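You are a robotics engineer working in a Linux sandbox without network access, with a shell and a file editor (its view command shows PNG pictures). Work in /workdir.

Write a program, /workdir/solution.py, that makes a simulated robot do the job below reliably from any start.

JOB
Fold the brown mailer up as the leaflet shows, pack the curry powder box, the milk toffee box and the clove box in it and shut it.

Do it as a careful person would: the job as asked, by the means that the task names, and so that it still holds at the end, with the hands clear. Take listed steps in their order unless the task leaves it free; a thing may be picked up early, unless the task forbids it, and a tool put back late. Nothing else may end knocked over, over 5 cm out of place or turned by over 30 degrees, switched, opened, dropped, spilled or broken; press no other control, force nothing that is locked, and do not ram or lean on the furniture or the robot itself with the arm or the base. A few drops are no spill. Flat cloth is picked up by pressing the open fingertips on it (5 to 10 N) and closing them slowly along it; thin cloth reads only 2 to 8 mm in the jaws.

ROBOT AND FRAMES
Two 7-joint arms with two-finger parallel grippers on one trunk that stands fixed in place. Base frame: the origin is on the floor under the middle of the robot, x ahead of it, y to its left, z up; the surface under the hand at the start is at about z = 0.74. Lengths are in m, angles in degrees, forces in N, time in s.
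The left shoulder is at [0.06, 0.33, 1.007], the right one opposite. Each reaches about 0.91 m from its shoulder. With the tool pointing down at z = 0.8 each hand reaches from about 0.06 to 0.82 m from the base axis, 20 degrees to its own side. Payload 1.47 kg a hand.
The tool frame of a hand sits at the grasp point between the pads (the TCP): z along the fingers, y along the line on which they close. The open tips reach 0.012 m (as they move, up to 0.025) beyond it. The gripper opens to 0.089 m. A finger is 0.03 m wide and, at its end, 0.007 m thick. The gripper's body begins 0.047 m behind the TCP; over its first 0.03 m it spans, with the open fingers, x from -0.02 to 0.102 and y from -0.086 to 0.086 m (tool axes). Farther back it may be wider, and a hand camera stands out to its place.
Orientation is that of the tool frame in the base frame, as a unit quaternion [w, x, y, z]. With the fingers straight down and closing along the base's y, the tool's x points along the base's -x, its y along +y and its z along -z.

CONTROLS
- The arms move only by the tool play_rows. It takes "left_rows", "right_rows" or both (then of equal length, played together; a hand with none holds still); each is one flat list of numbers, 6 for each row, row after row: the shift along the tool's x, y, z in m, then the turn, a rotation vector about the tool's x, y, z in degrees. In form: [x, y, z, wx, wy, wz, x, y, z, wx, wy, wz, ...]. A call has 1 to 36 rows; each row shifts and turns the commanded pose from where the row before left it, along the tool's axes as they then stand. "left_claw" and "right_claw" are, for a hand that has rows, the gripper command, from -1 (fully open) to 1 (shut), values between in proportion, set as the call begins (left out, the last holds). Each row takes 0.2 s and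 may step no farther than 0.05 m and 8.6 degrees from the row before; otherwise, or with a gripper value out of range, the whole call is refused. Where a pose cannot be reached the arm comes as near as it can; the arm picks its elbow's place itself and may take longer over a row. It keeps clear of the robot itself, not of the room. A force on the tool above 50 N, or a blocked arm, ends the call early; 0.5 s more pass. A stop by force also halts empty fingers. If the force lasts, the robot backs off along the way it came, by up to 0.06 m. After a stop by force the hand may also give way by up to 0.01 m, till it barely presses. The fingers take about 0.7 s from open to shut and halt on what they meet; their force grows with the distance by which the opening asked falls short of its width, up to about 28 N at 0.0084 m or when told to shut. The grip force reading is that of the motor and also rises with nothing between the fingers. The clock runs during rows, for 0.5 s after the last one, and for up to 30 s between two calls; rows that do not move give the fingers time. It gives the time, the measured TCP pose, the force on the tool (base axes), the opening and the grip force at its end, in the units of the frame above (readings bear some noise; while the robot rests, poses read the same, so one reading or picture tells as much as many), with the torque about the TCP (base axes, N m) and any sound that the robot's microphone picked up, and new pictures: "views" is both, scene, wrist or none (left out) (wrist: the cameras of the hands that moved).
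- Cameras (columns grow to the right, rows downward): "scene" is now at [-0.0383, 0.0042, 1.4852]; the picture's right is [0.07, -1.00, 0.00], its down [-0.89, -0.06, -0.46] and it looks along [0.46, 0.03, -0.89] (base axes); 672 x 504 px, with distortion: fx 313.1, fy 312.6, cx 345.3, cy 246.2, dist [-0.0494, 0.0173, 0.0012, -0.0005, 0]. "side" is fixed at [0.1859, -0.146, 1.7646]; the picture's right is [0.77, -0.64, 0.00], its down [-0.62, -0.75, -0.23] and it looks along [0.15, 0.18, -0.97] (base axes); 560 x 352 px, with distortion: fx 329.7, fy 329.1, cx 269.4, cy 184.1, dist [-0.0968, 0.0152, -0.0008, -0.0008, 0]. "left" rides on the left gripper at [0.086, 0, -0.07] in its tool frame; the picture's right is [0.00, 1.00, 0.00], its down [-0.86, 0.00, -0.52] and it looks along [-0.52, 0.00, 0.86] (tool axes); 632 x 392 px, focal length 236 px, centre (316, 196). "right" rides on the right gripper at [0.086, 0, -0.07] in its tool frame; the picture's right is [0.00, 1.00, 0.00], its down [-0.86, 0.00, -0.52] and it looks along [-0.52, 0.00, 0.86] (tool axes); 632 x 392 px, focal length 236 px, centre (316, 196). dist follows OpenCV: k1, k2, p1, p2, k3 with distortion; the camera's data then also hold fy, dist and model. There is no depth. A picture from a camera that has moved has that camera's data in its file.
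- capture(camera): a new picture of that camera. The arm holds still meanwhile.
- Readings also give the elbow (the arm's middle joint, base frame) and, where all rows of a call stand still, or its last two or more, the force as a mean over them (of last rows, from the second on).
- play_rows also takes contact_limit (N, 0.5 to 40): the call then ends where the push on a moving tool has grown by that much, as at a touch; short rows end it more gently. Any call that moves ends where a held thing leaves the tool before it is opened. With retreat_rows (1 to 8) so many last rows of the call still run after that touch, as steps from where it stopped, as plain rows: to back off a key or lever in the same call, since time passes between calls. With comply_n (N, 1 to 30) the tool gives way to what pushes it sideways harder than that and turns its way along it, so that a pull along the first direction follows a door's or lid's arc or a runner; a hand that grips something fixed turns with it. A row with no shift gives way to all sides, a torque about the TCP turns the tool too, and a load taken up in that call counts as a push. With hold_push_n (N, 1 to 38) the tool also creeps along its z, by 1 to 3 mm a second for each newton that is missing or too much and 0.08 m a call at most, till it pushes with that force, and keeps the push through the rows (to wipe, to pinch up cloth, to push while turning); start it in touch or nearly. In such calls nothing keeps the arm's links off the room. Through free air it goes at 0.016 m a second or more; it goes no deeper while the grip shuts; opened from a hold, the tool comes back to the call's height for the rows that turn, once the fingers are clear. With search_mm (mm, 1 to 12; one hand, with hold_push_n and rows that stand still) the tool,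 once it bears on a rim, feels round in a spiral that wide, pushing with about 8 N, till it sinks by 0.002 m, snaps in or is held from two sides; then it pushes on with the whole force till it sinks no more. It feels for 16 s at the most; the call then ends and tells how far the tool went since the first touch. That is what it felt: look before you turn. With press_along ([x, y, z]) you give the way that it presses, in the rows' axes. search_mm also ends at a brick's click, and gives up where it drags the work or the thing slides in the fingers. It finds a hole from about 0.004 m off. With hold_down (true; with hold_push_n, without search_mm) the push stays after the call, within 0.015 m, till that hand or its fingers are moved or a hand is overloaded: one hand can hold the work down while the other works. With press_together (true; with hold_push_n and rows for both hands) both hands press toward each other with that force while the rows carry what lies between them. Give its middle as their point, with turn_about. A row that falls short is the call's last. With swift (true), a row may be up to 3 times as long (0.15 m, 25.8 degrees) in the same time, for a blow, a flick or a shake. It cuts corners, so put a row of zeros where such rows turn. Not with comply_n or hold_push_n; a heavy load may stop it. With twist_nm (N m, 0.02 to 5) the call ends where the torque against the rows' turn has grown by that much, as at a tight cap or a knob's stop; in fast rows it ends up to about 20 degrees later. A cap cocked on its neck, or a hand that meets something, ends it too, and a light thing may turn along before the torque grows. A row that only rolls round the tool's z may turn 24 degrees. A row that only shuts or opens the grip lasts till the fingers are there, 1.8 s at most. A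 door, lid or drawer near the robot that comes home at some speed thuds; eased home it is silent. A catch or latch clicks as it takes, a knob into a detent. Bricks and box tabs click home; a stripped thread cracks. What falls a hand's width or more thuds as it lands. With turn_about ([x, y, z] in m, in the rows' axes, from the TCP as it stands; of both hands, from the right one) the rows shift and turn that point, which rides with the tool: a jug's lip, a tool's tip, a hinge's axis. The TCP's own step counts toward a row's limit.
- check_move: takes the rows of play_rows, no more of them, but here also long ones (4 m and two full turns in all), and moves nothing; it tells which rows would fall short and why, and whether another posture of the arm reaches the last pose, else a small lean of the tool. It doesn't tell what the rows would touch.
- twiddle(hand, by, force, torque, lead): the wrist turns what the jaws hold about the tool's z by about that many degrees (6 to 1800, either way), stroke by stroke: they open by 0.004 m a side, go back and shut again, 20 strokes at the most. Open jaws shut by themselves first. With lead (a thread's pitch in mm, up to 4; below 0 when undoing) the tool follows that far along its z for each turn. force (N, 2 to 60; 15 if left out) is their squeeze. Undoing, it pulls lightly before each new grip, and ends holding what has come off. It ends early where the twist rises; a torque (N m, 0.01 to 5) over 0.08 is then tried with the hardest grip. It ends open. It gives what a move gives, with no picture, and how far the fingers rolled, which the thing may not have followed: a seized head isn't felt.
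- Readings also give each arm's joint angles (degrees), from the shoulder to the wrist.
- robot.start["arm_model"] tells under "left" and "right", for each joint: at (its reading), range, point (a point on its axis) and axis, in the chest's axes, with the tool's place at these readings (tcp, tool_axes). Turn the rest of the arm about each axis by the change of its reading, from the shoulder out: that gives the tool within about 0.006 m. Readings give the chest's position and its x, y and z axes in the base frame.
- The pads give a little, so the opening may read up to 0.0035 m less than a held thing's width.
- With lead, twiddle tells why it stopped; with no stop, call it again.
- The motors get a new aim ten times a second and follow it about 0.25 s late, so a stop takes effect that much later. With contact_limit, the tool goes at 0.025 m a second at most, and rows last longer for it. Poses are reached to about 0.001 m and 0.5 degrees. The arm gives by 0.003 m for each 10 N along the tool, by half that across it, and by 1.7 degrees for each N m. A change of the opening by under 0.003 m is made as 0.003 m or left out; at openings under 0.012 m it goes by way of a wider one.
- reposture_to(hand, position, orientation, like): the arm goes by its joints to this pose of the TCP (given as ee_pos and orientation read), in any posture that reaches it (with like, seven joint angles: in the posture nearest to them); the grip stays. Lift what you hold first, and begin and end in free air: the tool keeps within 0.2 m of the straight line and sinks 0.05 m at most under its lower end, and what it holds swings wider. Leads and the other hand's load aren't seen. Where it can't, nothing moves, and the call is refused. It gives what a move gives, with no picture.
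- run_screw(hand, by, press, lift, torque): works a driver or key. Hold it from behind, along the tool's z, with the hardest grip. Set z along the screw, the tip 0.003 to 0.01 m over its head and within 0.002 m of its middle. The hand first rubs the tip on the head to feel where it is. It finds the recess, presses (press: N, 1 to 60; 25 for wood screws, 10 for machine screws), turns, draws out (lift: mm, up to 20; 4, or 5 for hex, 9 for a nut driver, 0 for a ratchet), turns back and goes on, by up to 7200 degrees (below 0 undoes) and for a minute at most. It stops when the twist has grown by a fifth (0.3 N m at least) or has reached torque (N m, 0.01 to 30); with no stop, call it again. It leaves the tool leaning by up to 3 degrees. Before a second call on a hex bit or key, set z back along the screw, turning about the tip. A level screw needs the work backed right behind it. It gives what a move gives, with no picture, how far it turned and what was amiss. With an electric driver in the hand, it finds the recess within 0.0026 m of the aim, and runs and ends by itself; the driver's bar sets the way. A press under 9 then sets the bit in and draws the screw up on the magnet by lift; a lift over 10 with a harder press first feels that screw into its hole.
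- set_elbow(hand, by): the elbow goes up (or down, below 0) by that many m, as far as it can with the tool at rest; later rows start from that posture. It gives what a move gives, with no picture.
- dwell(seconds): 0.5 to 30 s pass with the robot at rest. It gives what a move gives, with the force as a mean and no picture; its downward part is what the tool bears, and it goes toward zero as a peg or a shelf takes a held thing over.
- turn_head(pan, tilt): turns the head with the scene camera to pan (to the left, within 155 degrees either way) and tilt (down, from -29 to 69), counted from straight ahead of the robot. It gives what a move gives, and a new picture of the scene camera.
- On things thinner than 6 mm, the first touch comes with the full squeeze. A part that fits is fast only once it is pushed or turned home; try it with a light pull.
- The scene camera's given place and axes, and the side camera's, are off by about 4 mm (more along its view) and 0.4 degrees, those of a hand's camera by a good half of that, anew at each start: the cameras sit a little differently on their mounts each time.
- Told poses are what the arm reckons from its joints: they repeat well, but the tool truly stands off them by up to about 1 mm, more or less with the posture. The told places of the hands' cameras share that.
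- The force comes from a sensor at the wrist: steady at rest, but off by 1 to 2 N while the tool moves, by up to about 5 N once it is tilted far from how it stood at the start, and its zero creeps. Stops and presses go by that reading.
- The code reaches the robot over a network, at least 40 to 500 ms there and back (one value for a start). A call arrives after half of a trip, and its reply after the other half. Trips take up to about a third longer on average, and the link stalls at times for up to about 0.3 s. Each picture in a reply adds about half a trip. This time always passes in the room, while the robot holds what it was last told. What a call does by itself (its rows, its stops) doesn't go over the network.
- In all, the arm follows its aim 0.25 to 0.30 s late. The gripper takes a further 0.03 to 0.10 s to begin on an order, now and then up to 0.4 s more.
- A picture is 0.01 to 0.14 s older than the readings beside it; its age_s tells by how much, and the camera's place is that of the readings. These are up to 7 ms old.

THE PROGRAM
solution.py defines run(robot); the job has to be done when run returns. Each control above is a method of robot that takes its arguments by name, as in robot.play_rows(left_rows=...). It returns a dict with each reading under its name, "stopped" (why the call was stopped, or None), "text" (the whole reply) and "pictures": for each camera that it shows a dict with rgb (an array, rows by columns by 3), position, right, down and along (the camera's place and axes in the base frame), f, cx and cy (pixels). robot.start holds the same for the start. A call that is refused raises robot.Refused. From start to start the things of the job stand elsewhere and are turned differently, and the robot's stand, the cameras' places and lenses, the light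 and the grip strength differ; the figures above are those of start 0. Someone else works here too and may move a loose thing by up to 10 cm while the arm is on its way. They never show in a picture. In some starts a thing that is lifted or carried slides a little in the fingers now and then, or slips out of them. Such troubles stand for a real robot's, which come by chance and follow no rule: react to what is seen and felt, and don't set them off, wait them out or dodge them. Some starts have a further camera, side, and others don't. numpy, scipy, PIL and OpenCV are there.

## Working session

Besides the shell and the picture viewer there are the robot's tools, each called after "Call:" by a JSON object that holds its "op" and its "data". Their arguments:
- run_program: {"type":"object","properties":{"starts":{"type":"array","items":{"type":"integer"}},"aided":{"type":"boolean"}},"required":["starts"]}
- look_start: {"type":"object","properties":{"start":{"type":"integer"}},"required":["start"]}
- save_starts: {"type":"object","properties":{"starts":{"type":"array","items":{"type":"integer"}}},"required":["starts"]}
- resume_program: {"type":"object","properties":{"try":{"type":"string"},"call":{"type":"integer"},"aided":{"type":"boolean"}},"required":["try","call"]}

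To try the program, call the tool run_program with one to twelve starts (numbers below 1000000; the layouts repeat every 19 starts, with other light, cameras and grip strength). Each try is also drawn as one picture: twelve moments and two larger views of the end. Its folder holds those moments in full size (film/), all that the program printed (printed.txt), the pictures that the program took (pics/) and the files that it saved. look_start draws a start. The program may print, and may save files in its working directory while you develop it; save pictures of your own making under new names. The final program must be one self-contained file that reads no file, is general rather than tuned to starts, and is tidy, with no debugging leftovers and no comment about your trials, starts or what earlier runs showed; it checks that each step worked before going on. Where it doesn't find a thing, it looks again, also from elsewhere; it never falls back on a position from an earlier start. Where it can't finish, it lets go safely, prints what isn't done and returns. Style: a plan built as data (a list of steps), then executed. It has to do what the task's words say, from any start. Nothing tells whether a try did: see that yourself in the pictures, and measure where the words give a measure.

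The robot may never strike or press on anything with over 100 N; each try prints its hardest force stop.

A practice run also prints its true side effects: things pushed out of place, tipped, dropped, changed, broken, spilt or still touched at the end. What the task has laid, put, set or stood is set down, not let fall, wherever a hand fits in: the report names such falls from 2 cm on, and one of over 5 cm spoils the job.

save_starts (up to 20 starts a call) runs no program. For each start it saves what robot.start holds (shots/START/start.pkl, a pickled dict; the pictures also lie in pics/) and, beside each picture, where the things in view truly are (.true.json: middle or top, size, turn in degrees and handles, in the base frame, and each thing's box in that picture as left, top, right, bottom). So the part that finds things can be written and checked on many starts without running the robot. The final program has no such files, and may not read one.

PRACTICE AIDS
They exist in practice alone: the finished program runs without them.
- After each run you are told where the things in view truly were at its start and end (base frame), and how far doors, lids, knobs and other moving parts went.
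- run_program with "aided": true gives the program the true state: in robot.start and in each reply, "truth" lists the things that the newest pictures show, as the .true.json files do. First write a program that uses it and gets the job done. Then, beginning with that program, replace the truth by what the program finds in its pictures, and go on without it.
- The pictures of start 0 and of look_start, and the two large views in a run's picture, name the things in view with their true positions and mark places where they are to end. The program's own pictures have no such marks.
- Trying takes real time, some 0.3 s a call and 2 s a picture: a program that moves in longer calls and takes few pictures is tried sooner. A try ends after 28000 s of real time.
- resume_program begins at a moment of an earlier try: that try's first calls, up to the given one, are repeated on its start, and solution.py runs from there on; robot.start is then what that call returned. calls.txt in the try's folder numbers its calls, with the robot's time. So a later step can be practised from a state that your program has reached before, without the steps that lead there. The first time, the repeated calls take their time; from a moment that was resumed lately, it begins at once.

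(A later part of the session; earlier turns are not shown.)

Call:
{"op": "run_program", "data": {"starts": [133,134,135,136,138,139,140,147,148,151,181,149], "aided": true}}

```text
start 133: the program ran to its end; ended at 1544 s after 675 calls; force stops 0; side effects: none; picture: runs/069_start133/film.png
truly, at the start (base frame, m): brown mailer middle [0.329, 0.158, 0.741], turned -57.0 degrees; curry powder box middle [0.385, -0.202, 0.75], turned 142.0 degrees; brown mailer inside top [0.332, 0.16, 0.743], turned -57.0 degrees; milk toffee box middle [0.482, -0.196, 0.749], turned 102.0 degrees; clove box middle [0.242, -0.149, 0.749], turned -91.0 degrees; cup lid middle [0.567, -0.35, 0.746], turned 90.0 degrees; cup lid middle [0.485, -0.372, 0.746], turned 90.0 degrees; cup lid middle [0.481, -0.454, 0.746], turned 90.0 degrees; brown mailer lid middle [0.473, 0.252, 0.741], turned to -0.0 degrees (shut 90.0, open 0.0); box cover middle [0.65, -0.502, 0.767], turned 90.0 degrees; brown mailer right lid wing middle [0.532, 0.162, 0.741], turned to 0.0 degrees (shut 90.0, open 0.0); brown mailer tuck flap middle [0.542, 0.296, 0.741], turned to -0.0 degrees (shut 90.0, open 0.0); brown mailer back wall middle [0.402, 0.205, 0.741], turned to -0.0 degrees (shut 90.0, open 0.0); brown mailer right back ear middle [0.465, 0.106, 0.741], turned to 0.0 degrees (shut 90.0, open 0.0); cup lid middle [0.485, -0.535, 0.746], turned 90.0 degrees; press spindle middle [0.495, 0.455, 0.789], turned 0.0 degrees
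truly, at the end (base frame, m): brown mailer middle [0.384, 0.112, 0.741], turned -77.0 degrees; curry powder box middle [0.371, 0.166, 0.753], turned -167.0 degrees; brown mailer inside top [0.388, 0.113, 0.743], turned -77.0 degrees; milk toffee box middle [0.398, 0.058, 0.752], turned -165.0 degrees; clove box middle [0.386, 0.112, 0.752], turned 13.0 degrees; brown mailer left wall top middle [0.363, 0.203, 0.803], turned to 89.2 degrees (shut 90.0, open 0.0); brown mailer right wall top middle [0.405, 0.022, 0.803], turned to 84.8 degrees (shut 90.0, open 0.0); brown mailer left lid wing middle [0.365, 0.195, 0.778], turned to 89.4 degrees (shut 90.0, open 0.0); brown mailer right lid wing middle [0.404, 0.03, 0.778], turned to 89.4 degrees (shut 90.0, open 0.0); brown mailer left outer wall middle [0.362, 0.206, 0.772], turned to 89.5 degrees (shut 90.0, open 0.0); brown mailer right outer wall middle [0.406, 0.019, 0.772], turned to 89.6 degrees (shut 90.0, open 0.0); brown mailer right inner wall middle [0.405, 0.026, 0.773], turned to 94.5 degrees (shut 90.0, open 0.0); brown mailer left inner wall middle [0.364, 0.199, 0.773], turned to 90.1 degrees (shut 90.0, open 0.0); brown mailer right front ear middle [0.374, 0.015, 0.771], turned to 89.5 degrees (shut 90.0, open 0.0); brown mailer left front ear middle [0.332, 0.195, 0.771], turned to 89.5 degrees (shut 90.0, open 0.0); brown mailer left back ear middle [0.393, 0.21, 0.77], turned to 89.5 degrees (shut 90.0, open 0.0)
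truly, parts that move: brown mailer lid turns from 90 (shut) to 0 (open) degrees: -0 at the start, -1.1 to 91.2 on the way, 91.1 at the end; brown mailer right lid wing turns from 90 (shut) to 0 (open) degrees: 0 at the start, 0 to 152.5 on the way, 89.4 at the end; brown mailer tuck flap turns from 90 (shut) to 0 (open) degrees: -0 at the start, -0 to 122.4 on the way, 88.5 at the end; brown mailer back wall turns from 90 (shut) to 0 (open) degrees: -0 at the start, -0 to 146.5 on the way, 91.2 at the end; brown mailer right back ear turns from 90 (shut) to 0 (open) degrees: 0 at the start, -23.1 to 133.1 on the way, 89.5 at the end; brown mailer left lid wing turns from 90 (shut) to 0 (open) degrees: 0 at the start, 0 to 152.3 on the way, 89.4 at the end; brown mailer right front ear turns from 90 (shut) to 0 (open) degrees: -0 at the start, -21.6 to 137 on the way, 89.5 at the end; brown mailer left back ear turns from 90 (shut) to 0 (open) degrees: 0 at the start, -23.1 to 133.1 on the way, 89.5 at the end

start 134: the program ran to its end; ended at 1261 s after 656 calls; force stops 0; side effects: none; picture: runs/069_start134/film.png
truly, at the start (base frame, m): brown mailer middle [0.395, 0.163, 0.741], turned -125.0 degrees; curry powder box middle [0.577, -0.196, 0.75], turned -175.0 degrees; brown mailer inside top [0.398, 0.161, 0.743], turned -125.0 degrees; milk toffee box middle [0.464, -0.135, 0.749], turned 69.0 degrees; clove box middle [0.366, -0.2, 0.749], turned 35.0 degrees; cup lid middle [0.485, -0.372, 0.746], turned 90.0 degrees; cup lid middle [0.567, -0.35, 0.746], turned 90.0 degrees; brown mailer right lid wing middle [0.477, -0.023, 0.741], turned to 0.0 degrees (shut 90.0, open 0.0); cup lid middle [0.481, -0.454, 0.746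], turned 90.0 degrees; brown mailer right outer wall middle [0.323, 0.059, 0.741], turned to -0.0 degrees (shut 90.0, open 0.0); brown mailer back wall middle [0.467, 0.113, 0.741], turned to -0.0 degrees (shut 90.0, open 0.0); brown mailer right back ear middle [0.399, 0.018, 0.741], turned to 0.0 degrees (shut 90.0, open 0.0); brown mailer front wall middle [0.324, 0.212, 0.741], turned to 0.0 degrees (shut 90.0, open 0.0); brown mailer right wall top middle [0.304, 0.031, 0.741], turned to 0.0 degrees (shut 90.0, open 0.0); brown mailer right front ear middle [0.258, 0.115, 0.741], turned to -0.0 degrees (shut 90.0, open 0.0); brown mailer right inner wall middle [0.285, 0.003, 0.741], turned to 0.0 degrees (shut 90.0, open 0.0)
truly, at the end (base frame, m): brown mailer middle [0.375, 0.101, 0.741], turned -78.0 degrees; curry powder box middle [0.366, 0.156, 0.753], turned -168.0 degrees; brown mailer inside top [0.379, 0.102, 0.743], turned -78.0 degrees; milk toffee box middle [0.388, 0.048, 0.752], turned -165.0 degrees; clove box middle [0.378, 0.102, 0.752], turned -167.0 degrees; brown mailer left wall top middle [0.355, 0.192, 0.803], turned to 85.1 degrees (shut 90.0, open 0.0); brown mailer right wall top middle [0.394, 0.01, 0.803], turned to 83.4 degrees (shut 90.0, open 0.0); brown mailer left lid wing middle [0.358, 0.184, 0.778], turned to 90.1 degrees (shut 90.0, open 0.0); brown mailer right lid wing middle [0.393, 0.018, 0.778], turned to 89.0 degrees (shut 90.0, open 0.0); brown mailer left outer wall middle [0.355, 0.195, 0.772], turned to 89.6 degrees (shut 90.0, open 0.0); brown mailer left inner wall middle [0.356, 0.188, 0.773], turned to 94.2 degrees (shut 90.0, open 0.0); brown mailer left front ear middle [0.324, 0.185, 0.771], turned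 to 89.5 degrees (shut 90.0, open 0.0); brown mailer right outer wall middle [0.395, 0.007, 0.772], turned to 89.6 degrees (shut 90.0, open 0.0); brown mailer right inner wall middle [0.394, 0.014, 0.773], turned to 95.9 degrees (shut 90.0, open 0.0); brown mailer right front ear middle [0.363, 0.004, 0.771], turned to 89.5 degrees (shut 90.0, open 0.0); brown mailer left back ear middle [0.386, 0.198, 0.77], turned to 89.5 degrees (shut 90.0, open 0.0)
truly, parts that move: brown mailer right lid wing turns from 90 (shut) to 0 (open) degrees: 0 at the start, 0 to 149.7 on the way, 89 at the end; brown mailer right outer wall turns from 90 (shut) to 0 (open) degrees: -0 at the start, -2.5 to 90.4 on the way, 89.6 at the end; brown mailer back wall turns from 90 (shut) to 0 (open) degrees: -0 at the start, -0 to 146 on the way, 91.2 at the end; brown mailer right back ear turns from 90 (shut) to 0 (open) degrees: 0 at the start, -22 to 133.5 on the way, 89.5 at the end; brown mailer front wall turns from 90 (shut) to 0 (open) degrees: 0 at the start, 0 to 144.1 on the way, 89.2 at the end; brown mailer right wall top turns from 90 (shut) to 0 (open) degrees: 0 at the start, -1 to 98.6 on the way, 83.4 at the end; brown mailer right front ear turns from 90 (shut) to 0 (open) degrees: -0 at the start, -21.3 to 138.7 on the way, 89.5 at the end; brown mailer right inner wall turns from 90 (shut) to 0 (open) degrees: 0 at the start, 0 to 109 on the way, 95.9 at the end

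start 135: the program ran to its end; ended at 1639 s after 687 calls; force stops 1, the hardest at 50 N; side effects: none; picture: runs/069_start135/film.png
truly, at the start (base frame, m): brown mailer middle [0.31, 0.188, 0.741], turned -72.0 degrees; curry powder box middle [0.281, -0.125, 0.75], turned -23.0 degrees; brown mailer inside top [0.314, 0.189, 0.743], turned -72.0 degrees; milk toffee box middle [0.381, -0.119, 0.749], turned -111.0 degrees; clove box middle [0.472, -0.105, 0.749], turned 95.0 degrees; cup lid middle [0.567, -0.3, 0.746], turned 90.0 degrees; cup lid middle [0.485, -0.322, 0.746], turned 90.0 degrees; cup lid middle [0.481, -0.404, 0.746], turned 90.0 degrees; box cover middle [0.65, -0.452, 0.767], turned 90.0 degrees; cup lid middle [0.485, -0.485, 0.746], turned 90.0 degrees; brown mailer back wall middle [0.392, 0.216, 0.741], turned to -0.0 degrees (shut 90.0, open 0.0); brown mailer lid middle [0.473, 0.243, 0.741], turned to -0.0 degrees (shut 90.0, open 0.0); brown mailer right back ear middle [0.428, 0.104, 0.741], turned to 0.0 degrees (shut 90.0, open 0.0); brown mailer right lid wing middle [0.508, 0.141, 0.741], turned to 0.0 degrees (shut 90.0, open 0.0); brown mailer right outer wall middle [0.35, 0.068, 0.741], turned to -0.0 degrees (shut 90.0, open 0.0); brown mailer tuck flap middle [0.551, 0.268, 0.741], turned to -0.0 degrees (shut 90.0, open 0.0)
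truly, at the end (base frame, m): brown mailer middle [0.411, 0.159, 0.741], turned -78.0 degrees; curry powder box middle [0.398, 0.215, 0.753], turned 12.0 degrees; brown mailer inside top [0.415, 0.16, 0.743], turned -78.0 degrees; milk toffee box middle [0.422, 0.107, 0.752], turned 14.0 degrees; clove box middle [0.41, 0.162, 0.752], turned -168.0 degrees; brown mailer right wall top middle [0.431, 0.069, 0.803], turned to 84.0 degrees (shut 90.0, open 0.0); brown mailer left wall top middle [0.391, 0.25, 0.803], turned to 83.9 degrees (shut 90.0, open 0.0); brown mailer right lid wing middle [0.43, 0.077, 0.778], turned to 90.0 degrees (shut 90.0, open 0.0); brown mailer left lid wing middle [0.393, 0.242, 0.778], turned to 90.0 degrees (shut 90.0, open 0.0); brown mailer right outer wall middle [0.432, 0.065, 0.772], turned to 89.6 degrees (shut 90.0, open 0.0); brown mailer right inner wall middle [0.43, 0.072, 0.773], turned to 95.3 degrees (shut 90.0, open 0.0); brown mailer right front ear middle [0.4, 0.062, 0.771], turned to 89.5 degrees (shut 90.0, open 0.0); brown mailer left outer wall middle [0.39, 0.253, 0.772], turned to 89.6 degrees (shut 90.0, open 0.0); brown mailer left inner wall middle [0.392, 0.246, 0.773], turned to 95.4 degrees (shut 90.0, open 0.0); brown mailer left front ear middle [0.36, 0.243, 0.771], turned to 89.5 degrees (shut 90.0, open 0.0); brown mailer right back ear middle [0.461, 0.075, 0.77], turned to 89.5 degrees (shut 90.0, open 0.0)
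truly, parts that move: brown mailer back wall turns from 90 (shut) to 0 (open) degrees: -0 at the start, -0 to 146.7 on the way, 91.2 at the end; brown mailer lid turns from 90 (shut) to 0 (open) degrees: -0 at the start, -1 to 91.2 on the way, 91 at the end; brown mailer right back ear turns from 90 (shut) to 0 (open) degrees: 0 at the start, -23.7 to 133.2 on the way, 89.5 at the end; brown mailer right lid wing turns from 90 (shut) to 0 (open) degrees: 0 at the start, 0 to 153 on the way, 90 at the end; brown mailer right outer wall turns from 90 (shut) to 0 (open) degrees: -0 at the start, -2.4 to 90.4 on the way, 89.6 at the end; brown mailer tuck flap turns from 90 (shut) to 0 (open) degrees: -0 at the start, -0.1 to 120 on the way, 88.5 at the end; brown mailer right inner wall turns from 90 (shut) to 0 (open) degrees: 0 at the start, 0 to 99.2 on the way, 95.3 at the end; brown mailer left inner wall turns from 90 (shut) to 0 (open) degrees: 0 at the start, 0 to 110.1 on the way, 95.4 at the end

start 136: the program ran to its end; ended at 1424 s after 708 calls; force stops 0; side effects: none; picture: runs/069_start136/film.png
truly, at the start (base frame, m): brown mailer middle [0.341, 0.214, 0.741], turned -70.0 degrees; curry powder box middle [0.281, -0.033, 0.75], turned -108.0 degrees; brown mailer inside top [0.345, 0.215, 0.743], turned -70.0 degrees; milk toffee box middle [0.473, -0.087, 0.749], turned 85.0 degrees; clove box middle [0.355, -0.174, 0.749], turned 33.0 degrees; brown mailer lid middle [0.503, 0.273, 0.741], turned to -0.0 degrees (shut 90.0, open 0.0); brown mailer back wall middle [0.423, 0.244, 0.741], turned to -0.0 degrees (shut 90.0, open 0.0); brown mailer left lid wing middle [0.468, 0.373, 0.741], turned to 0.0 degrees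 (shut 90.0, open 0.0); brown mailer tuck flap middle [0.58, 0.3, 0.741], turned to -0.0 degrees (shut 90.0, open 0.0); brown mailer right lid wing middle [0.54, 0.172, 0.741], turned to 0.0 degrees (shut 90.0, open 0.0); brown mailer left back ear middle [0.382, 0.354, 0.741], turned to 0.0 degrees (shut 90.0, open 0.0); brown mailer right inner wall middle [0.407, 0.032, 0.741], turned to 0.0 degrees (shut 90.0, open 0.0); press spindle middle [0.495, 0.505, 0.789], turned 0.0 degrees; brown mailer right back ear middle [0.462, 0.133, 0.741], turned to 0.0 degrees (shut 90.0, open 0.0); cup lid middle [0.485, -0.322, 0.746], turned 90.0 degrees; cup lid middle [0.567, -0.3, 0.746], turned 90.0 degrees
truly, at the end (base frame, m): brown mailer middle [0.405, 0.156, 0.741], turned -78.0 degrees; curry powder box middle [0.401, 0.214, 0.753], turned 8.0 degrees; brown mailer inside top [0.409, 0.157, 0.743], turned -78.0 degrees; milk toffee box middle [0.417, 0.102, 0.752], turned -167.0 degrees; clove box middle [0.406, 0.158, 0.752], turned -168.0 degrees; brown mailer right wall top middle [0.425, 0.065, 0.803], turned to 84.0 degrees (shut 90.0, open 0.0); brown mailer left wall top middle [0.386, 0.247, 0.803], turned to 90.2 degrees (shut 90.0, open 0.0); brown mailer left lid wing middle [0.388, 0.239, 0.778], turned to 89.4 degrees (shut 90.0, open 0.0); brown mailer right lid wing middle [0.423, 0.073, 0.778], turned to 89.4 degrees (shut 90.0, open 0.0); brown mailer left outer wall middle [0.385, 0.25, 0.772], turned to 89.5 degrees (shut 90.0, open 0.0); brown mailer right outer wall middle [0.425, 0.062, 0.772], turned to 89.6 degrees (shut 90.0, open 0.0); brown mailer right inner wall middle [0.424, 0.069, 0.773], turned to 95.3 degrees (shut 90.0, open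 0.0); brown mailer left front ear middle [0.355, 0.24, 0.771], turned to 89.5 degrees (shut 90.0, open 0.0); brown mailer left inner wall middle [0.387, 0.243, 0.772], turned to 89.2 degrees (shut 90.0, open 0.0); brown mailer right front ear middle [0.393, 0.059, 0.771], turned to 89.5 degrees (shut 90.0, open 0.0); brown mailer right back ear middle [0.455, 0.072, 0.77], turned to 89.5 degrees (shut 90.0, open 0.0)
truly, parts that move: brown mailer lid turns from 90 (shut) to 0 (open) degrees: -0 at the start, -1.6 to 91.2 on the way, 91.1 at the end; brown mailer back wall turns from 90 (shut) to 0 (open) degrees: -0 at the start, -0.1 to 146.4 on the way, 91.2 at the end; brown mailer left lid wing turns from 90 (shut) to 0 (open) degrees: 0 at the start, 0 to 152.9 on the way, 89.4 at the end; brown mailer tuck flap turns from 90 (shut) to 0 (open) degrees: -0 at the start, -0 to 122.4 on the way, 88.5 at the end; brown mailer right lid wing turns from 90 (shut) to 0 (open) degrees: 0 at the start, 0 to 152.7 on the way, 89.4 at the end; brown mailer left back ear turns from 90 (shut) to 0 (open) degrees: 0 at the start, -22.8 to 133.4 on the way, 89.5 at the end; brown mailer right inner wall turns from 90 (shut) to 0 (open) degrees: 0 at the start, 0 to 109.9 on the way, 95.3 at the end; brown mailer right back ear turns from 90 (shut) to 0 (open) degrees: 0 at the start, -22.8 to 131.3 on the way, 89.5 at the end

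start 138: the program ran to its end; ended at 1515 s after 682 calls; force stops 0; side effects: none; picture: runs/069_start138/film.png
truly, at the start (base frame, m): brown mailer middle [0.365, 0.168, 0.741], turned -102.0 degrees; curry powder box middle [0.295, -0.126, 0.75], turned 116.0 degrees; brown mailer inside top [0.369, 0.167, 0.743], turned -102.0 degrees; milk toffee box middle [0.62, -0.108, 0.749], turned -75.0 degrees; clove box middle [0.452, -0.088, 0.749], turned -144.0 degrees; cup lid middle [0.485, -0.322, 0.746], turned 90.0 degrees; cup lid middle [0.567, -0.3, 0.746], turned 90.0 degrees; brown mailer right inner wall middle [0.325, -0.021, 0.741], turned to 0.0 degrees (shut 90.0, open 0.0); brown mailer right back ear middle [0.425, 0.035, 0.741], turned to 0.0 degrees (shut 90.0, open 0.0); brown mailer right wall top middle [0.332, 0.011, 0.741], turned to 0.0 degrees (shut 90.0, open 0.0); brown mailer right lid wing middle [0.512, 0.028, 0.741], turned to 0.0 degrees (shut 90.0, open 0.0); brown mailer left outer wall middle [0.391, 0.292, 0.741], turned to -0.0 degrees (shut 90.0, open 0.0); brown mailer left wall top middle [0.399, 0.325, 0.741], turned to 0.0 degrees (shut 90.0, open 0.0); brown mailer left back ear middle [0.473, 0.265, 0.741], turned to 0.0 degrees (shut 90.0, open 0.0); brown mailer left front ear middle [0.306, 0.301, 0.741], turned to -0.0 degrees (shut 90.0, open 0.0); brown mailer right outer wall middle [0.339, 0.044, 0.741], turned to -0.0 degrees (shut 90.0, open 0.0)
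truly, at the end (base frame, m): brown mailer middle [0.397, 0.146, 0.741], turned -82.0 degrees; curry powder box middle [0.39, 0.201, 0.753], turned -173.0 degrees; brown mailer inside top [0.401, 0.146, 0.743], turned -82.0 degrees; milk toffee box middle [0.404, 0.096, 0.752], turned 9.0 degrees; clove box middle [0.395, 0.146, 0.752], turned 8.0 degrees; brown mailer left wall top middle [0.384, 0.238, 0.803], turned to 86.6 degrees (shut 90.0, open 0.0); brown mailer right wall top middle [0.409, 0.054, 0.803], turned to 83.2 degrees (shut 90.0, open 0.0); brown mailer left lid wing middle [0.385, 0.23, 0.778], turned to 89.0 degrees (shut 90.0, open 0.0); brown mailer right lid wing middle [0.409, 0.063, 0.778], turned to 91.2 degrees (shut 90.0, open 0.0); brown mailer left outer wall middle [0.383, 0.241, 0.772], turned to 89.6 degrees (shut 90.0, open 0.0); brown mailer left inner wall middle [0.384, 0.234, 0.773], turned to 92.7 degrees (shut 90.0, open 0.0); brown mailer left front ear middle [0.352, 0.233, 0.771], turned to 89.5 degrees (shut 90.0, open 0.0); brown mailer right outer wall middle [0.41, 0.051, 0.772], turned to 89.6 degrees (shut 90.0, open 0.0); brown mailer right inner wall middle [0.409, 0.058, 0.773], turned to 96.1 degrees (shut 90.0, open 0.0); brown mailer right front ear middle [0.378, 0.05, 0.771], turned to 89.5 degrees (shut 90.0, open 0.0); brown mailer left back ear middle [0.414, 0.242, 0.77], turned to 89.5 degrees (shut 90.0, open 0.0)
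truly, parts that move: brown mailer right inner wall turns from 90 (shut) to 0 (open) degrees: 0 at the start, 0 to 109 on the way, 96.1 at the end; brown mailer right back ear turns from 90 (shut) to 0 (open) degrees: 0 at the start, -22.2 to 134.2 on the way, 89.5 at the end; brown mailer right wall top turns from 90 (shut) to 0 (open) degrees: 0 at the start, -1.1 to 98.4 on the way, 83.2 at the end; brown mailer right lid wing turns from 90 (shut) to 0 (open) degrees: 0 at the start, 0 to 155.5 on the way, 91.2 at the end; brown mailer left outer wall turns from 90 (shut) to 0 (open) degrees: -0 at the start, -0 to 90.4 on the way, 89.6 at the end; brown mailer left wall top turns from 90 (shut) to 0 (open) degrees: 0 at the start, 0 to 99 on the way, 86.6 at the end; brown mailer left back ear turns from 90 (shut) to 0 (open) degrees: 0 at the start, -22.2 to 135.1 on the way, 89.5 at the end; brown mailer left front ear turns from 90 (shut) to 0 (open) degrees: -0 at the start, -17.6 to 139.9 on the way, 89.5 at the end

start 139: the program ran to its end; ended at 1377 s after 707 calls; force stops 0; side effects: none; picture: runs/069_start139/film.png
truly, at the start (base frame, m): brown mailer middle [0.373, 0.201, 0.741], turned -100.0 degrees; curry powder box middle [0.313, -0.089, 0.75], turned 121.0 degrees; brown mailer inside top [0.377, 0.2, 0.743], turned -100.0 degrees; milk toffee box middle [0.53, -0.024, 0.749], turned -25.0 degrees; clove box middle [0.469, -0.117, 0.749], turned -96.0 degrees; brown mailer right inner wall middle [0.34, 0.01, 0.741], turned to 0.0 degrees (shut 90.0, open 0.0); brown mailer right back ear middle [0.437, 0.071, 0.741], turned to 0.0 degrees (shut 90.0, open 0.0); brown mailer right wall top middle [0.345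, 0.043, 0.741], turned to 0.0 degrees (shut 90.0, open 0.0); brown mailer right lid wing middle [0.525, 0.066, 0.741], turned to 0.0 degrees (shut 90.0, open 0.0); cup lid middle [0.485, -0.322, 0.746], turned 90.0 degrees; brown mailer back wall middle [0.459, 0.186, 0.741], turned to -0.0 degrees (shut 90.0, open 0.0); brown mailer right outer wall middle [0.351, 0.076, 0.741], turned to -0.0 degrees (shut 90.0, open 0.0); cup lid middle [0.567, -0.3, 0.746], turned 90.0 degrees; brown mailer left outer wall middle [0.394, 0.326, 0.741], turned to -0.0 degrees (shut 90.0, open 0.0); brown mailer left back ear middle [0.477, 0.302, 0.741], turned to 0.0 degrees (shut 90.0, open 0.0); brown mailer front wall middle [0.287, 0.216, 0.741], turned to 0.0 degrees (shut 90.0, open 0.0)
truly, at the end (base frame, m): brown mailer middle [0.403, 0.155, 0.741], turned -78.0 degrees; curry powder box middle [0.394, 0.208, 0.753], turned -168.0 degrees; brown mailer inside top [0.407, 0.156, 0.743], turned -78.0 degrees; milk toffee box middle [0.416, 0.102, 0.752], turned 16.0 degrees; clove box middle [0.406, 0.154, 0.752], turned 12.0 degrees; brown mailer right wall top middle [0.422, 0.064, 0.803], turned to 83.2 degrees (shut 90.0, open 0.0); brown mailer left wall top middle [0.384, 0.245, 0.803], turned to 88.4 degrees (shut 90.0, open 0.0); brown mailer right lid wing middle [0.421, 0.072, 0.778], turned to 89.0 degrees (shut 90.0, open 0.0); brown mailer left lid wing middle [0.386, 0.238, 0.778], turned to 89.0 degrees (shut 90.0, open 0.0); brown mailer right outer wall middle [0.423, 0.061, 0.772], turned to 89.6 degrees (shut 90.0, open 0.0); brown mailer right inner wall middle [0.421, 0.068, 0.773], turned to 96.0 degrees (shut 90.0, open 0.0); brown mailer left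 outer wall middle [0.383, 0.249, 0.772], turned to 89.5 degrees (shut 90.0, open 0.0); brown mailer right front ear middle [0.391, 0.058, 0.771], turned to 89.5 degrees (shut 90.0, open 0.0); brown mailer left inner wall middle [0.384, 0.242, 0.773], turned to 91.0 degrees (shut 90.0, open 0.0); brown mailer left front ear middle [0.352, 0.239, 0.771], turned to 89.5 degrees (shut 90.0, open 0.0); brown mailer right back ear middle [0.452, 0.071, 0.77], turned to 89.5 degrees (shut 90.0, open 0.0)
truly, parts that move: brown mailer right inner wall turns from 90 (shut) to 0 (open) degrees: 0 at the start, 0 to 109.6 on the way, 96 at the end; brown mailer right back ear turns from 90 (shut) to 0 (open) degrees: 0 at the start, -22.1 to 131.1 on the way, 89.5 at the end; brown mailer right wall top turns from 90 (shut) to 0 (open) degrees: 0 at the start, -1.1 to 98.5 on the way, 83.2 at the end; brown mailer right lid wing turns from 90 (shut) to 0 (open) degrees: 0 at the start, 0 to 151.5 on the way, 89 at the end; brown mailer back wall turns from 90 (shut) to 0 (open) degrees: -0 at the start, -0 to 146.1 on the way, 91.2 at the end; brown mailer right outer wall turns from 90 (shut) to 0 (open) degrees: -0 at the start, -1.6 to 90.4 on the way, 89.6 at the end; brown mailer left outer wall turns from 90 (shut) to 0 (open) degrees: -0 at the start, -0 to 90.4 on the way, 89.5 at the end; brown mailer left back ear turns from 90 (shut) to 0 (open) degrees: 0 at the start, -22.1 to 135.1 on the way, 89.5 at the end

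start 140: the program ran to its end; ended at 1271 s after 666 calls; force stops 0; side effects: none; picture: runs/069_start140/film.png
truly, at the start (base frame, m): brown mailer middle [0.323, 0.092, 0.741], turned -88.0 degrees; curry powder box middle [0.294, -0.196, 0.75], turned -86.0 degrees; brown mailer inside top [0.327, 0.092, 0.743], turned -88.0 degrees; milk toffee box middle [0.381, -0.247, 0.749], turned 159.0 degrees; clove box middle [0.592, -0.241, 0.749], turned 134.0 degrees; brown mailer back wall middle [0.41, 0.095, 0.741], turned to -0.0 degrees (shut 90.0, open 0.0); brown mailer left back ear middle [0.404, 0.212, 0.741], turned to 0.0 degrees (shut 90.0, open 0.0); brown mailer lid middle [0.495, 0.098, 0.741], turned to -0.0 degrees (shut 90.0, open 0.0); brown mailer left outer wall middle [0.318, 0.218, 0.741], turned to -0.0 degrees (shut 90.0, open 0.0); brown mailer right back ear middle [0.413, -0.023, 0.741], turned to 0.0 degrees (shut 90.0, open 0.0); brown mailer front wall middle [0.236, 0.088, 0.741], turned to -0.0 degrees (shut 90.0, open 0.0); brown mailer left lid wing middle [0.492, 0.205, 0.741], turned to 0.0 degrees (shut 90.0, open 0.0); brown mailer right outer wall middle [0.328, -0.035, 0.741], turned to -0.0 degrees (shut 90.0, open 0.0); brown mailer left wall top middle [0.317, 0.252, 0.741], turned to 0.0 degrees (shut 90.0, open 0.0); brown mailer right inner wall middle [0.33, -0.102, 0.741], turned to 0.0 degrees (shut 90.0, open 0.0); brown mailer right lid wing middle [0.5, -0.009, 0.741], turned to 0.0 degrees (shut 90.0, open 0.0)
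truly, at the end (base frame, m): brown mailer middle [0.375, 0.106, 0.741], turned -87.0 degrees; curry powder box middle [0.379, 0.164, 0.753], turned 1.0 degrees; brown mailer inside top [0.379, 0.106, 0.743], turned -87.0 degrees; milk toffee box middle [0.38, 0.051, 0.752], turned -174.0 degrees; clove box middle [0.376, 0.107, 0.752], turned -176.0 degrees; brown mailer left wall top middle [0.37, 0.198, 0.803], turned to 83.6 degrees (shut 90.0, open 0.0); brown mailer right wall top middle [0.38, 0.013, 0.803], turned to 86.3 degrees (shut 90.0, open 0.0); brown mailer left lid wing middle [0.371, 0.19, 0.778], turned to 89.4 degrees (shut 90.0, open 0.0); brown mailer right lid wing middle [0.38, 0.021, 0.778], turned to 89.6 degrees (shut 90.0, open 0.0); brown mailer left outer wall middle [0.37, 0.202, 0.772], turned to 89.6 degrees (shut 90.0, open 0.0); brown mailer right outer wall middle [0.38, 0.01, 0.772], turned to 89.6 degrees (shut 90.0, open 0.0); brown mailer left inner wall middle [0.37, 0.194, 0.773], turned to 95.7 degrees (shut 90.0, open 0.0); brown mailer right inner wall middle [0.38, 0.017, 0.773], turned to 93.0 degrees (shut 90.0, open 0.0); brown mailer left front ear middle [0.338, 0.196, 0.771], turned to 89.5 degrees (shut 90.0, open 0.0); brown mailer right front ear middle [0.348, 0.011, 0.771], turned to 89.5 degrees (shut 90.0, open 0.0); brown mailer left back ear middle [0.401, 0.2, 0.77], turned to 89.5 degrees (shut 90.0, open 0.0)
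truly, parts that move: brown mailer back wall turns from 90 (shut) to 0 (open) degrees: -0 at the start, -0.1 to 146 on the way, 91.2 at the end; brown mailer left back ear turns from 90 (shut) to 0 (open) degrees: 0 at the start, -22.1 to 132.6 on the way, 89.5 at the end; brown mailer lid turns from 90 (shut) to 0 (open) degrees: -0 at the start, -1.2 to 91.2 on the way, 91.1 at the end; brown mailer left outer wall turns from 90 (shut) to 0 (open) degrees: -0 at the start, -0 to 90.4 on the way, 89.6 at the end; brown mailer right back ear turns from 90 (shut) to 0 (open) degrees: 0 at the start, -22.1 to 134.4 on the way, 89.5 at the end; brown mailer front wall turns from 90 (shut) to 0 (open) degrees: -0 at the start, -0.1 to 143.5 on the way, 89.2 at the end; brown mailer left lid wing turns from 90 (shut) to 0 (open) degrees: 0 at the start, 0 to 152.9 on the way, 89.4 at the end; brown mailer right outer wall turns from 90 (shut) to 0 (open) degrees: -0 at the start, -2.1 to 90.4 on the way, 89.6 at the end

start 147: the program ran to its end; ended at 1458 s after 661 calls; force stops 0; side effects: none; picture: runs/069_start147/film.png
truly, at the start (base frame, m): brown mailer middle [0.416, 0.275, 0.741], turned -85.0 degrees; curry powder box middle [0.34, -0.041, 0.75], turned 134.0 degrees; brown mailer inside top [0.42, 0.275, 0.743], turned -85.0 degrees; milk toffee box middle [0.583, 0.002, 0.749], turned 22.0 degrees; clove box middle [0.463, -0.034, 0.749], turned -103.0 degrees; press spindle middle [0.545, 0.555, 0.789], turned 0.0 degrees; brown mailer left back ear middle [0.492, 0.399, 0.741], turned to 0.0 degrees (shut 90.0, open 0.0); brown mailer left wall top middle [0.403, 0.435, 0.741], turned to 0.0 degrees (shut 90.0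, open 0.0); brown mailer left outer wall middle [0.406, 0.401, 0.741], turned to -0.0 degrees (shut 90.0, open 0.0); brown mailer left inner wall middle [0.4, 0.468, 0.741], turned to 0.0 degrees (shut 90.0, open 0.0); spindle holder middle [0.545, 0.555, 0.766], turned -90.0 degrees; wing nut middle [0.425, 0.565, 0.752], turned -70.0 degrees; brown mailer left lid wing middle [0.58, 0.395, 0.741], turned to 0.0 degrees (shut 90.0, open 0.0); brown mailer left front ear middle [0.321, 0.385, 0.741], turned to -0.0 degrees (shut 90.0, open 0.0); brown mailer back wall middle [0.503, 0.282, 0.741], turned to -0.0 degrees (shut 90.0, open 0.0); wing nut middle [0.345, 0.575, 0.752], turned -110.0 degrees
truly, at the end (base frame, m): brown mailer middle [0.402, 0.207, 0.741], turned -90.0 degrees; curry powder box middle [0.407, 0.261, 0.753], turned -179.0 degrees; brown mailer inside top [0.406, 0.207, 0.743], turned -90.0 degrees; milk toffee box middle [0.405, 0.156, 0.752], turned -179.0 degrees; clove box middle [0.402, 0.206, 0.752], turned 0.0 degrees; brown mailer left wall top middle [0.402, 0.3, 0.803], turned to 86.5 degrees (shut 90.0, open 0.0); brown mailer right wall top middle [0.402, 0.115, 0.803], turned to 81.7 degrees (shut 90.0, open 0.0); brown mailer left lid wing middle [0.402, 0.292, 0.778], turned to 91.0 degrees (shut 90.0, open 0.0); brown mailer right lid wing middle [0.403, 0.123, 0.778], turned to 90.3 degrees (shut 90.0, open 0.0); brown mailer left outer wall middle [0.402, 0.303, 0.772], turned to 89.6 degrees (shut 90.0, open 0.0); brown mailer right outer wall middle [0.402, 0.111, 0.772], turned to 89.6 degrees (shut 90.0, open 0.0); brown mailer left inner wall middle [0.402, 0.296, 0.773], turned to 92.9 degrees (shut 90.0, open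 0.0); brown mailer right inner wall middle [0.402, 0.119, 0.773], turned to 97.6 degrees (shut 90.0, open 0.0); brown mailer left front ear middle [0.37, 0.3, 0.771], turned to 89.5 degrees (shut 90.0, open 0.0); brown mailer right front ear middle [0.37, 0.115, 0.771], turned to 89.5 degrees (shut 90.0, open 0.0); brown mailer left back ear middle [0.433, 0.3, 0.77], turned to 89.5 degrees (shut 90.0, open 0.0)
truly, parts that move: brown mailer left back ear turns from 90 (shut) to 0 (open) degrees: 0 at the start, -22 to 134.3 on the way, 89.5 at the end; brown mailer left wall top turns from 90 (shut) to 0 (open) degrees: 0 at the start, 0 to 98.9 on the way, 86.5 at the end; brown mailer left outer wall turns from 90 (shut) to 0 (open) degrees: -0 at the start, -0 to 90.4 on the way, 89.6 at the end; brown mailer left inner wall turns from 90 (shut) to 0 (open) degrees: 0 at the start, 0 to 109.4 on the way, 92.9 at the end; brown mailer left lid wing turns from 90 (shut) to 0 (open) degrees: 0 at the start, 0 to 155 on the way, 91 at the end; brown mailer left front ear turns from 90 (shut) to 0 (open) degrees: -0 at the start, -16.3 to 138 on the way, 89.5 at the end; brown mailer back wall turns from 90 (shut) to 0 (open) degrees: -0 at the start, -0.1 to 146.1 on the way, 91.2 at the end; brown mailer right inner wall turns from 90 (shut) to 0 (open) degrees: 0 at the start, 0 to 108.7 on the way, 97.6 at the end

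start 148: the program ran to its end; ended at 1462 s after 689 calls; force stops 0; side effects: none; picture: runs/069_start148/film.png
truly, at the start (base frame, m): brown mailer middle [0.377, 0.09, 0.741], turned -70.0 degrees; curry powder box middle [0.277, -0.199, 0.75], turned -104.0 degrees; brown mailer inside top [0.381, 0.092, 0.743], turned -70.0 degrees; milk toffee box middle [0.361, -0.233, 0.749], turned -93.0 degrees; clove box middle [0.497, -0.236, 0.749], turned 50.0 degrees; cup lid middle [0.485, -0.422, 0.746], turned 90.0 degrees; cup lid middle [0.567, -0.4, 0.746], turned 90.0 degrees; cup lid middle [0.481, -0.504, 0.746], turned 90.0 degrees; brown mailer front wall middle [0.295, 0.061, 0.741], turned to 0.0 degrees (shut 90.0, open 0.0); brown mailer back wall middle [0.459, 0.12, 0.741], turned to -0.0 degrees (shut 90.0, open 0.0); brown mailer right outer wall middle [0.419, -0.029, 0.741], turned to -0.0 degrees (shut 90.0, open 0.0); brown mailer right front ear middle [0.336, -0.049, 0.741], turned to -0.0 degrees (shut 90.0, open 0.0); brown mailer right back ear middle [0.497, 0.008, 0.741], turned to 0.0 degrees (shut 90.0, open 0.0); brown mailer right wall top middle [0.431, -0.061, 0.741], turned to 0.0 degrees (shut 90.0, open 0.0); brown mailer left outer wall middle [0.335, 0.21, 0.741], turned to -0.0 degrees (shut 90.0, open 0.0); cup lid middle [0.485, -0.585, 0.746], turned 90.0 degrees
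truly, at the end (base frame, m): brown mailer middle [0.364, 0.079, 0.741], turned -86.0 degrees; curry powder box middle [0.364, 0.134, 0.753], turned 4.0 degrees; brown mailer inside top [0.368, 0.079, 0.743], turned -86.0 degrees; milk toffee box middle [0.369, 0.023, 0.752], turned 5.0 degrees; clove box middle [0.364, 0.078, 0.752], turned -177.0 degrees; brown mailer right wall top middle [0.37, -0.014, 0.803], turned to 85.2 degrees (shut 90.0, open 0.0); brown mailer left wall top middle [0.358, 0.171, 0.803], turned to 87.5 degrees (shut 90.0, open 0.0); brown mailer right lid wing middle [0.37, -0.006, 0.778], turned to 90.1 degrees (shut 90.0, open 0.0); brown mailer left lid wing middle [0.359, 0.163, 0.778], turned to 89.8 degrees (shut 90.0, open 0.0); brown mailer right outer wall middle [0.37, -0.017, 0.772], turned to 89.6 degrees (shut 90.0, open 0.0); brown mailer right inner wall middle [0.369, -0.01, 0.773], turned to 94.1 degrees (shut 90.0, open 0.0); brown mailer left outer wall middle [0.358, 0.174, 0.772], turned to 89.5 degrees (shut 90.0, open 0.0); brown mailer right front ear middle [0.338, -0.016, 0.771], turned to 89.5 degrees (shut 90.0, open 0.0); brown mailer left inner wall middle [0.358, 0.167, 0.773], turned to 91.8 degrees (shut 90.0, open 0.0); brown mailer left front ear middle [0.326, 0.169, 0.771], turned to 89.5 degrees (shut 90.0, open 0.0); brown mailer right back ear middle [0.401, -0.012, 0.77], turned to 89.5 degrees (shut 90.0, open 0.0)
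truly, parts that move: brown mailer front wall turns from 90 (shut) to 0 (open) degrees: 0 at the start, 0 to 144.3 on the way, 89.2 at the end; brown mailer back wall turns from 90 (shut) to 0 (open) degrees: -0 at the start, -0 to 146.5 on the way, 91.2 at the end; brown mailer right outer wall turns from 90 (shut) to 0 (open) degrees: -0 at the start, -1.6 to 90.4 on the way, 89.6 at the end; brown mailer right front ear turns from 90 (shut) to 0 (open) degrees: -0 at the start, -22 to 137.9 on the way, 89.5 at the end; brown mailer right back ear turns from 90 (shut) to 0 (open) degrees: 0 at the start, -23.1 to 134.8 on the way, 89.5 at the end; brown mailer right wall top turns from 90 (shut) to 0 (open) degrees: 0 at the start, -1 to 99 on the way, 85.2 at the end; brown mailer left outer wall turns from 90 (shut) to 0 (open) degrees: -0 at the start, -0 to 90.4 on the way, 89.5 at the end; brown mailer left inner wall turns from 90 (shut) to 0 (open) degrees: 0 at the start, 0 to 109.5 on the way, 91.8 at the end

start 151: the program ran to its end; ended at 1430 s after 677 calls; force stops 0; side effects: none; picture: runs/069_start151/film.png
truly, at the start (base frame, m): brown mailer middle [0.381, 0.184, 0.741], turned -96.0 degrees; curry powder box middle [0.543, -0.032, 0.75], turned 82.0 degrees; brown mailer inside top [0.385, 0.183, 0.743], turned -96.0 degrees; milk toffee box middle [0.314, -0.115, 0.749], turned 70.0 degrees; clove box middle [0.432, -0.071, 0.749], turned 10.0 degrees; brown mailer right inner wall middle [0.362, -0.009, 0.741], turned to 0.0 degrees (shut 90.0, open 0.0); brown mailer right wall top middle [0.365, 0.024, 0.741], turned to 0.0 degrees (shut 90.0, open 0.0); brown mailer right back ear middle [0.454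, 0.058, 0.741], turned to 0.0 degrees (shut 90.0, open 0.0); brown mailer right outer wall middle [0.368, 0.058, 0.741], turned to -0.0 degrees (shut 90.0, open 0.0); brown mailer right lid wing middle [0.543, 0.06, 0.741], turned to 0.0 degrees (shut 90.0, open 0.0); cup lid middle [0.485, -0.272, 0.746], turned 90.0 degrees; cup lid middle [0.567, -0.25, 0.746], turned 90.0 degrees; brown mailer back wall middle [0.467, 0.175, 0.741], turned to -0.0 degrees (shut 90.0, open 0.0); brown mailer right front ear middle [0.284, 0.075, 0.741], turned to -0.0 degrees (shut 90.0, open 0.0); brown mailer left back ear middle [0.477, 0.292, 0.741], turned to 0.0 degrees (shut 90.0, open 0.0); brown mailer left outer wall middle [0.393, 0.309, 0.741], turned to -0.0 degrees (shut 90.0, open 0.0)
truly, at the end (base frame, m): brown mailer middle [0.405, 0.229, 0.741], turned -106.0 degrees; curry powder box middle [0.42, 0.283, 0.753], turned 164.0 degrees; brown mailer inside top [0.409, 0.228, 0.743], turned -106.0 degrees; milk toffee box middle [0.387, 0.174, 0.752], turned 165.0 degrees; clove box middle [0.404, 0.229, 0.752], turned -15.0 degrees; brown mailer right wall top middle [0.38, 0.14, 0.803], turned to 84.8 degrees (shut 90.0, open 0.0); brown mailer left wall top middle [0.43, 0.318, 0.803], turned to 86.8 degrees (shut 90.0, open 0.0); brown mailer right lid wing middle [0.382, 0.147, 0.778], turned to 89.7 degrees (shut 90.0, open 0.0); brown mailer left lid wing middle [0.428, 0.31, 0.778], turned to 90.8 degrees (shut 90.0, open 0.0); brown mailer right outer wall middle [0.379, 0.136, 0.772], turned to 89.6 degrees (shut 90.0, open 0.0); brown mailer left outer wall middle [0.431, 0.321, 0.772], turned to 89.6 degrees (shut 90.0, open 0.0); brown mailer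 right inner wall middle [0.381, 0.143, 0.773], turned to 94.5 degrees (shut 90.0, open 0.0); brown mailer left inner wall middle [0.429, 0.314, 0.773], turned to 92.5 degrees (shut 90.0, open 0.0); brown mailer right front ear middle [0.349, 0.148, 0.771], turned to 89.5 degrees (shut 90.0, open 0.0); brown mailer left front ear middle [0.399, 0.327, 0.771], turned to 89.5 degrees (shut 90.0, open 0.0); brown mailer right back ear middle [0.409, 0.131, 0.77], turned to 89.5 degrees (shut 90.0, open 0.0)
truly, parts that move: brown mailer right inner wall turns from 90 (shut) to 0 (open) degrees: 0 at the start, 0 to 109.6 on the way, 94.5 at the end; brown mailer right wall top turns from 90 (shut) to 0 (open) degrees: 0 at the start, -1 to 98.8 on the way, 84.8 at the end; brown mailer right back ear turns from 90 (shut) to 0 (open) degrees: 0 at the start, -21.4 to 131.7 on the way, 89.5 at the end; brown mailer right outer wall turns from 90 (shut) to 0 (open) degrees: -0 at the start, -1 to 90.4 on the way, 89.6 at the end; brown mailer right lid wing turns from 90 (shut) to 0 (open) degrees: 0 at the start, 0 to 153 on the way, 89.7 at the end; brown mailer back wall turns from 90 (shut) to 0 (open) degrees: -0 at the start, -0.1 to 145.8 on the way, 91.2 at the end; brown mailer right front ear turns from 90 (shut) to 0 (open) degrees: -0 at the start, -19 to 135 on the way, 89.5 at the end; brown mailer left back ear turns from 90 (shut) to 0 (open) degrees: 0 at the start, -21.4 to 133.5 on the way, 89.5 at the end

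start 181: the program ran to its end; ended at 1424 s after 686 calls; force stops 0; side effects: none; picture: runs/069_start181/film.png
truly, at the start (base frame, m): brown mailer middle [0.397, 0.142, 0.741], turned -60.0 degrees; curry powder box middle [0.383, -0.155, 0.75], turned 84.0 degrees; brown mailer inside top [0.4, 0.144, 0.743], turned -60.0 degrees; milk toffee box middle [0.517, -0.117, 0.749], turned 173.0 degrees; clove box middle [0.527, -0.213, 0.749], turned -154.0 degrees; brown mailer back wall middle [0.473, 0.186, 0.741], turned to -0.0 degrees (shut 90.0, open 0.0); brown mailer left back ear middle [0.413, 0.287, 0.741], turned to 0.0 degrees (shut 90.0, open 0.0); brown mailer left outer wall middle [0.334, 0.252, 0.741], turned to -0.0 degrees (shut 90.0, open 0.0); brown mailer lid middle [0.546, 0.228, 0.741], turned to -0.0 degrees (shut 90.0, open 0.0); brown mailer front wall middle [0.322, 0.099, 0.741], turned to 0.0 degrees (shut 90.0, open 0.0); brown mailer right back ear middle [0.53, 0.083, 0.741], turned to 0.0 degrees (shut 90.0, open 0.0); brown mailer right inner wall middle [0.494, -0.026, 0.741], turned to 0.0 degrees (shut 90.0, open 0.0); brown mailer right outer wall middle [0.46, 0.033, 0.741], turned to -0.0 degrees (shut 90.0, open 0.0); brown mailer left wall top middle [0.317, 0.281, 0.741], turned to 0.0 degrees (shut 90.0, open 0.0); brown mailer left lid wing middle [0.493, 0.321, 0.741], turned to 0.0 degrees (shut 90.0, open 0.0); brown mailer right front ear middle [0.381, -0.002, 0.741], turned to -0.0 degrees (shut 90.0, open 0.0)
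truly, at the end (base frame, m): brown mailer middle [0.391, 0.135, 0.741], turned -90.0 degrees; curry powder box middle [0.394, 0.19, 0.753], turned 179.0 degrees; brown mailer inside top [0.395, 0.135, 0.743], turned -90.0 degrees; milk toffee box middle [0.393, 0.083, 0.752], turned -177.0 degrees; clove box middle [0.391, 0.138, 0.752], turned 0.0 degrees; brown mailer left wall top middle [0.391, 0.228, 0.803], turned to 86.5 degrees (shut 90.0, open 0.0); brown mailer right wall top middle [0.391, 0.042, 0.803], turned to 83.1 degrees (shut 90.0, open 0.0); brown mailer left lid wing middle [0.392, 0.22, 0.778], turned to 89.8 degrees (shut 90.0, open 0.0); brown mailer right lid wing middle [0.392, 0.05, 0.778], turned to 89.2 degrees (shut 90.0, open 0.0); brown mailer left outer wall middle [0.391, 0.231, 0.772], turned to 89.6 degrees (shut 90.0, open 0.0); brown mailer right outer wall middle [0.391, 0.039, 0.772], turned to 89.6 degrees (shut 90.0, open 0.0); brown mailer left inner wall middle [0.391, 0.224, 0.773], turned to 92.8 degrees (shut 90.0, open 0.0); brown mailer right inner wall middle [0.391, 0.046, 0.773], turned to 96.2 degrees (shut 90.0, open 0.0); brown mailer left front ear middle [0.359, 0.228, 0.771], turned to 89.5 degrees (shut 90.0, open 0.0); brown mailer right front ear middle [0.359, 0.043, 0.771], turned to 89.5 degrees (shut 90.0, open 0.0); brown mailer left back ear middle [0.422, 0.228, 0.77], turned to 89.5 degrees (shut 90.0, open 0.0)
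truly, parts that move: brown mailer back wall turns from 90 (shut) to 0 (open) degrees: -0 at the start, -0.1 to 146.5 on the way, 91.2 at the end; brown mailer left back ear turns from 90 (shut) to 0 (open) degrees: 0 at the start, -23.2 to 134.3 on the way, 89.5 at the end; brown mailer left outer wall turns from 90 (shut) to 0 (open) degrees: -0 at the start, -0 to 90.4 on the way, 89.6 at the end; brown mailer lid turns from 90 (shut) to 0 (open) degrees: -0 at the start, -0.9 to 91.2 on the way, 91 at the end; brown mailer front wall turns from 90 (shut) to 0 (open) degrees: 0 at the start, 0 to 143.7 on the way, 89.2 at the end; brown mailer right back ear turns from 90 (shut) to 0 (open) degrees: 0 at the start, -23.2 to 133.3 on the way, 89.5 at the end; brown mailer right inner wall turns from 90 (shut) to 0 (open) degrees: 0 at the start, 0 to 109.6 on the way, 96.2 at the end; brown mailer right outer wall turns from 90 (shut) to 0 (open) degrees: -0 at the start, -1.9 to 90.4 on the way, 89.6 at the end

start 149: the program ran to its end; ended at 1389 s after 660 calls; force stops 0; side effects: none; picture: runs/069_start149/film.png
truly, at the start (base frame, m): brown mailer middle [0.393, 0.182, 0.741], turned -68.0 degrees; curry powder box middle [0.267, -0.065, 0.75], turned 118.0 degrees; brown mailer inside top [0.397, 0.183, 0.743], turned -68.0 degrees; milk toffee box middle [0.37, -0.109, 0.749], turned 32.0 degrees; clove box middle [0.499, -0.144, 0.749], turned 53.0 degrees; brown mailer left back ear middle [0.429, 0.322, 0.741], turned to 0.0 degrees (shut 90.0, open 0.0); brown mailer left outer wall middle [0.346, 0.299, 0.741], turned to -0.0 degrees (shut 90.0, open 0.0); brown mailer back wall middle [0.474, 0.214, 0.741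], turned to -0.0 degrees (shut 90.0, open 0.0); brown mailer left lid wing middle [0.514, 0.345, 0.741], turned to 0.0 degrees (shut 90.0, open 0.0); brown mailer left wall top middle [0.334, 0.33, 0.741], turned to 0.0 degrees (shut 90.0, open 0.0); brown mailer lid middle [0.553, 0.246, 0.741], turned to -0.0 degrees (shut 90.0, open 0.0); brown mailer left inner wall middle [0.321, 0.361, 0.741], turned to 0.0 degrees (shut 90.0, open 0.0); press spindle middle [0.495, 0.505, 0.789], turned 0.0 degrees; brown mailer left front ear middle [0.27, 0.259, 0.741], turned to -0.0 degrees (shut 90.0, open 0.0); cup lid middle [0.485, -0.322, 0.746], turned 90.0 degrees; brown mailer front wall middle [0.313, 0.149, 0.741], turned to 0.0 degrees (shut 90.0, open 0.0)
truly, at the end (base frame, m): brown mailer middle [0.42, 0.182, 0.741], turned -102.0 degrees; curry powder box middle [0.435, 0.237, 0.753], turned 167.0 degrees; brown mailer inside top [0.424, 0.181, 0.743], turned -102.0 degrees; milk toffee box middle [0.412, 0.127, 0.752], turned 174.0 degrees; clove box middle [0.419, 0.183, 0.752], turned 168.0 degrees; brown mailer left wall top middle [0.44, 0.272, 0.803], turned to 87.6 degrees (shut 90.0, open 0.0); brown mailer right wall top middle [0.401, 0.091, 0.803], turned to 86.1 degrees (shut 90.0, open 0.0); brown mailer left lid wing middle [0.439, 0.264, 0.778], turned to 89.0 degrees (shut 90.0, open 0.0); brown mailer right lid wing middle [0.403, 0.099, 0.778], turned to 91.5 degrees (shut 90.0, open 0.0); brown mailer left outer wall middle [0.441, 0.275, 0.772], turned to 89.5 degrees (shut 90.0, open 0.0); brown mailer left inner wall middle [0.439, 0.268, 0.773], turned to 91.7 degrees (shut 90.0, open 0.0); brown mailer left front ear middle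 [0.409, 0.279, 0.771], turned to 89.5 degrees (shut 90.0, open 0.0); brown mailer right outer wall middle [0.4, 0.088, 0.772], turned to 89.6 degrees (shut 90.0, open 0.0); brown mailer right inner wall middle [0.402, 0.095, 0.773], turned to 93.2 degrees (shut 90.0, open 0.0); brown mailer right front ear middle [0.37, 0.098, 0.771], turned to 89.5 degrees (shut 90.0, open 0.0); brown mailer left back ear middle [0.47, 0.266, 0.77], turned to 89.5 degrees (shut 90.0, open 0.0)
truly, parts that move: brown mailer left back ear turns from 90 (shut) to 0 (open) degrees: 0 at the start, -23.7 to 133.8 on the way, 89.5 at the end; brown mailer left outer wall turns from 90 (shut) to 0 (open) degrees: -0 at the start, -0 to 90.4 on the way, 89.5 at the end; brown mailer back wall turns from 90 (shut) to 0 (open) degrees: -0 at the start, -0 to 146.8 on the way, 91.2 at the end; brown mailer left lid wing turns from 90 (shut) to 0 (open) degrees: 0 at the start, 0 to 151.9 on the way, 89 at the end; brown mailer left wall top turns from 90 (shut) to 0 (open) degrees: 0 at the start, 0 to 99 on the way, 87.6 at the end; brown mailer lid turns from 90 (shut) to 0 (open) degrees: -0 at the start, -0.9 to 91.2 on the way, 91.1 at the end; brown mailer left inner wall turns from 90 (shut) to 0 (open) degrees: 0 at the start, 0 to 109.9 on the way, 91.7 at the end; brown mailer left front ear turns from 90 (shut) to 0 (open) degrees: -0 at the start, -20.3 to 138.7 on the way, 89.5 at the end
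```

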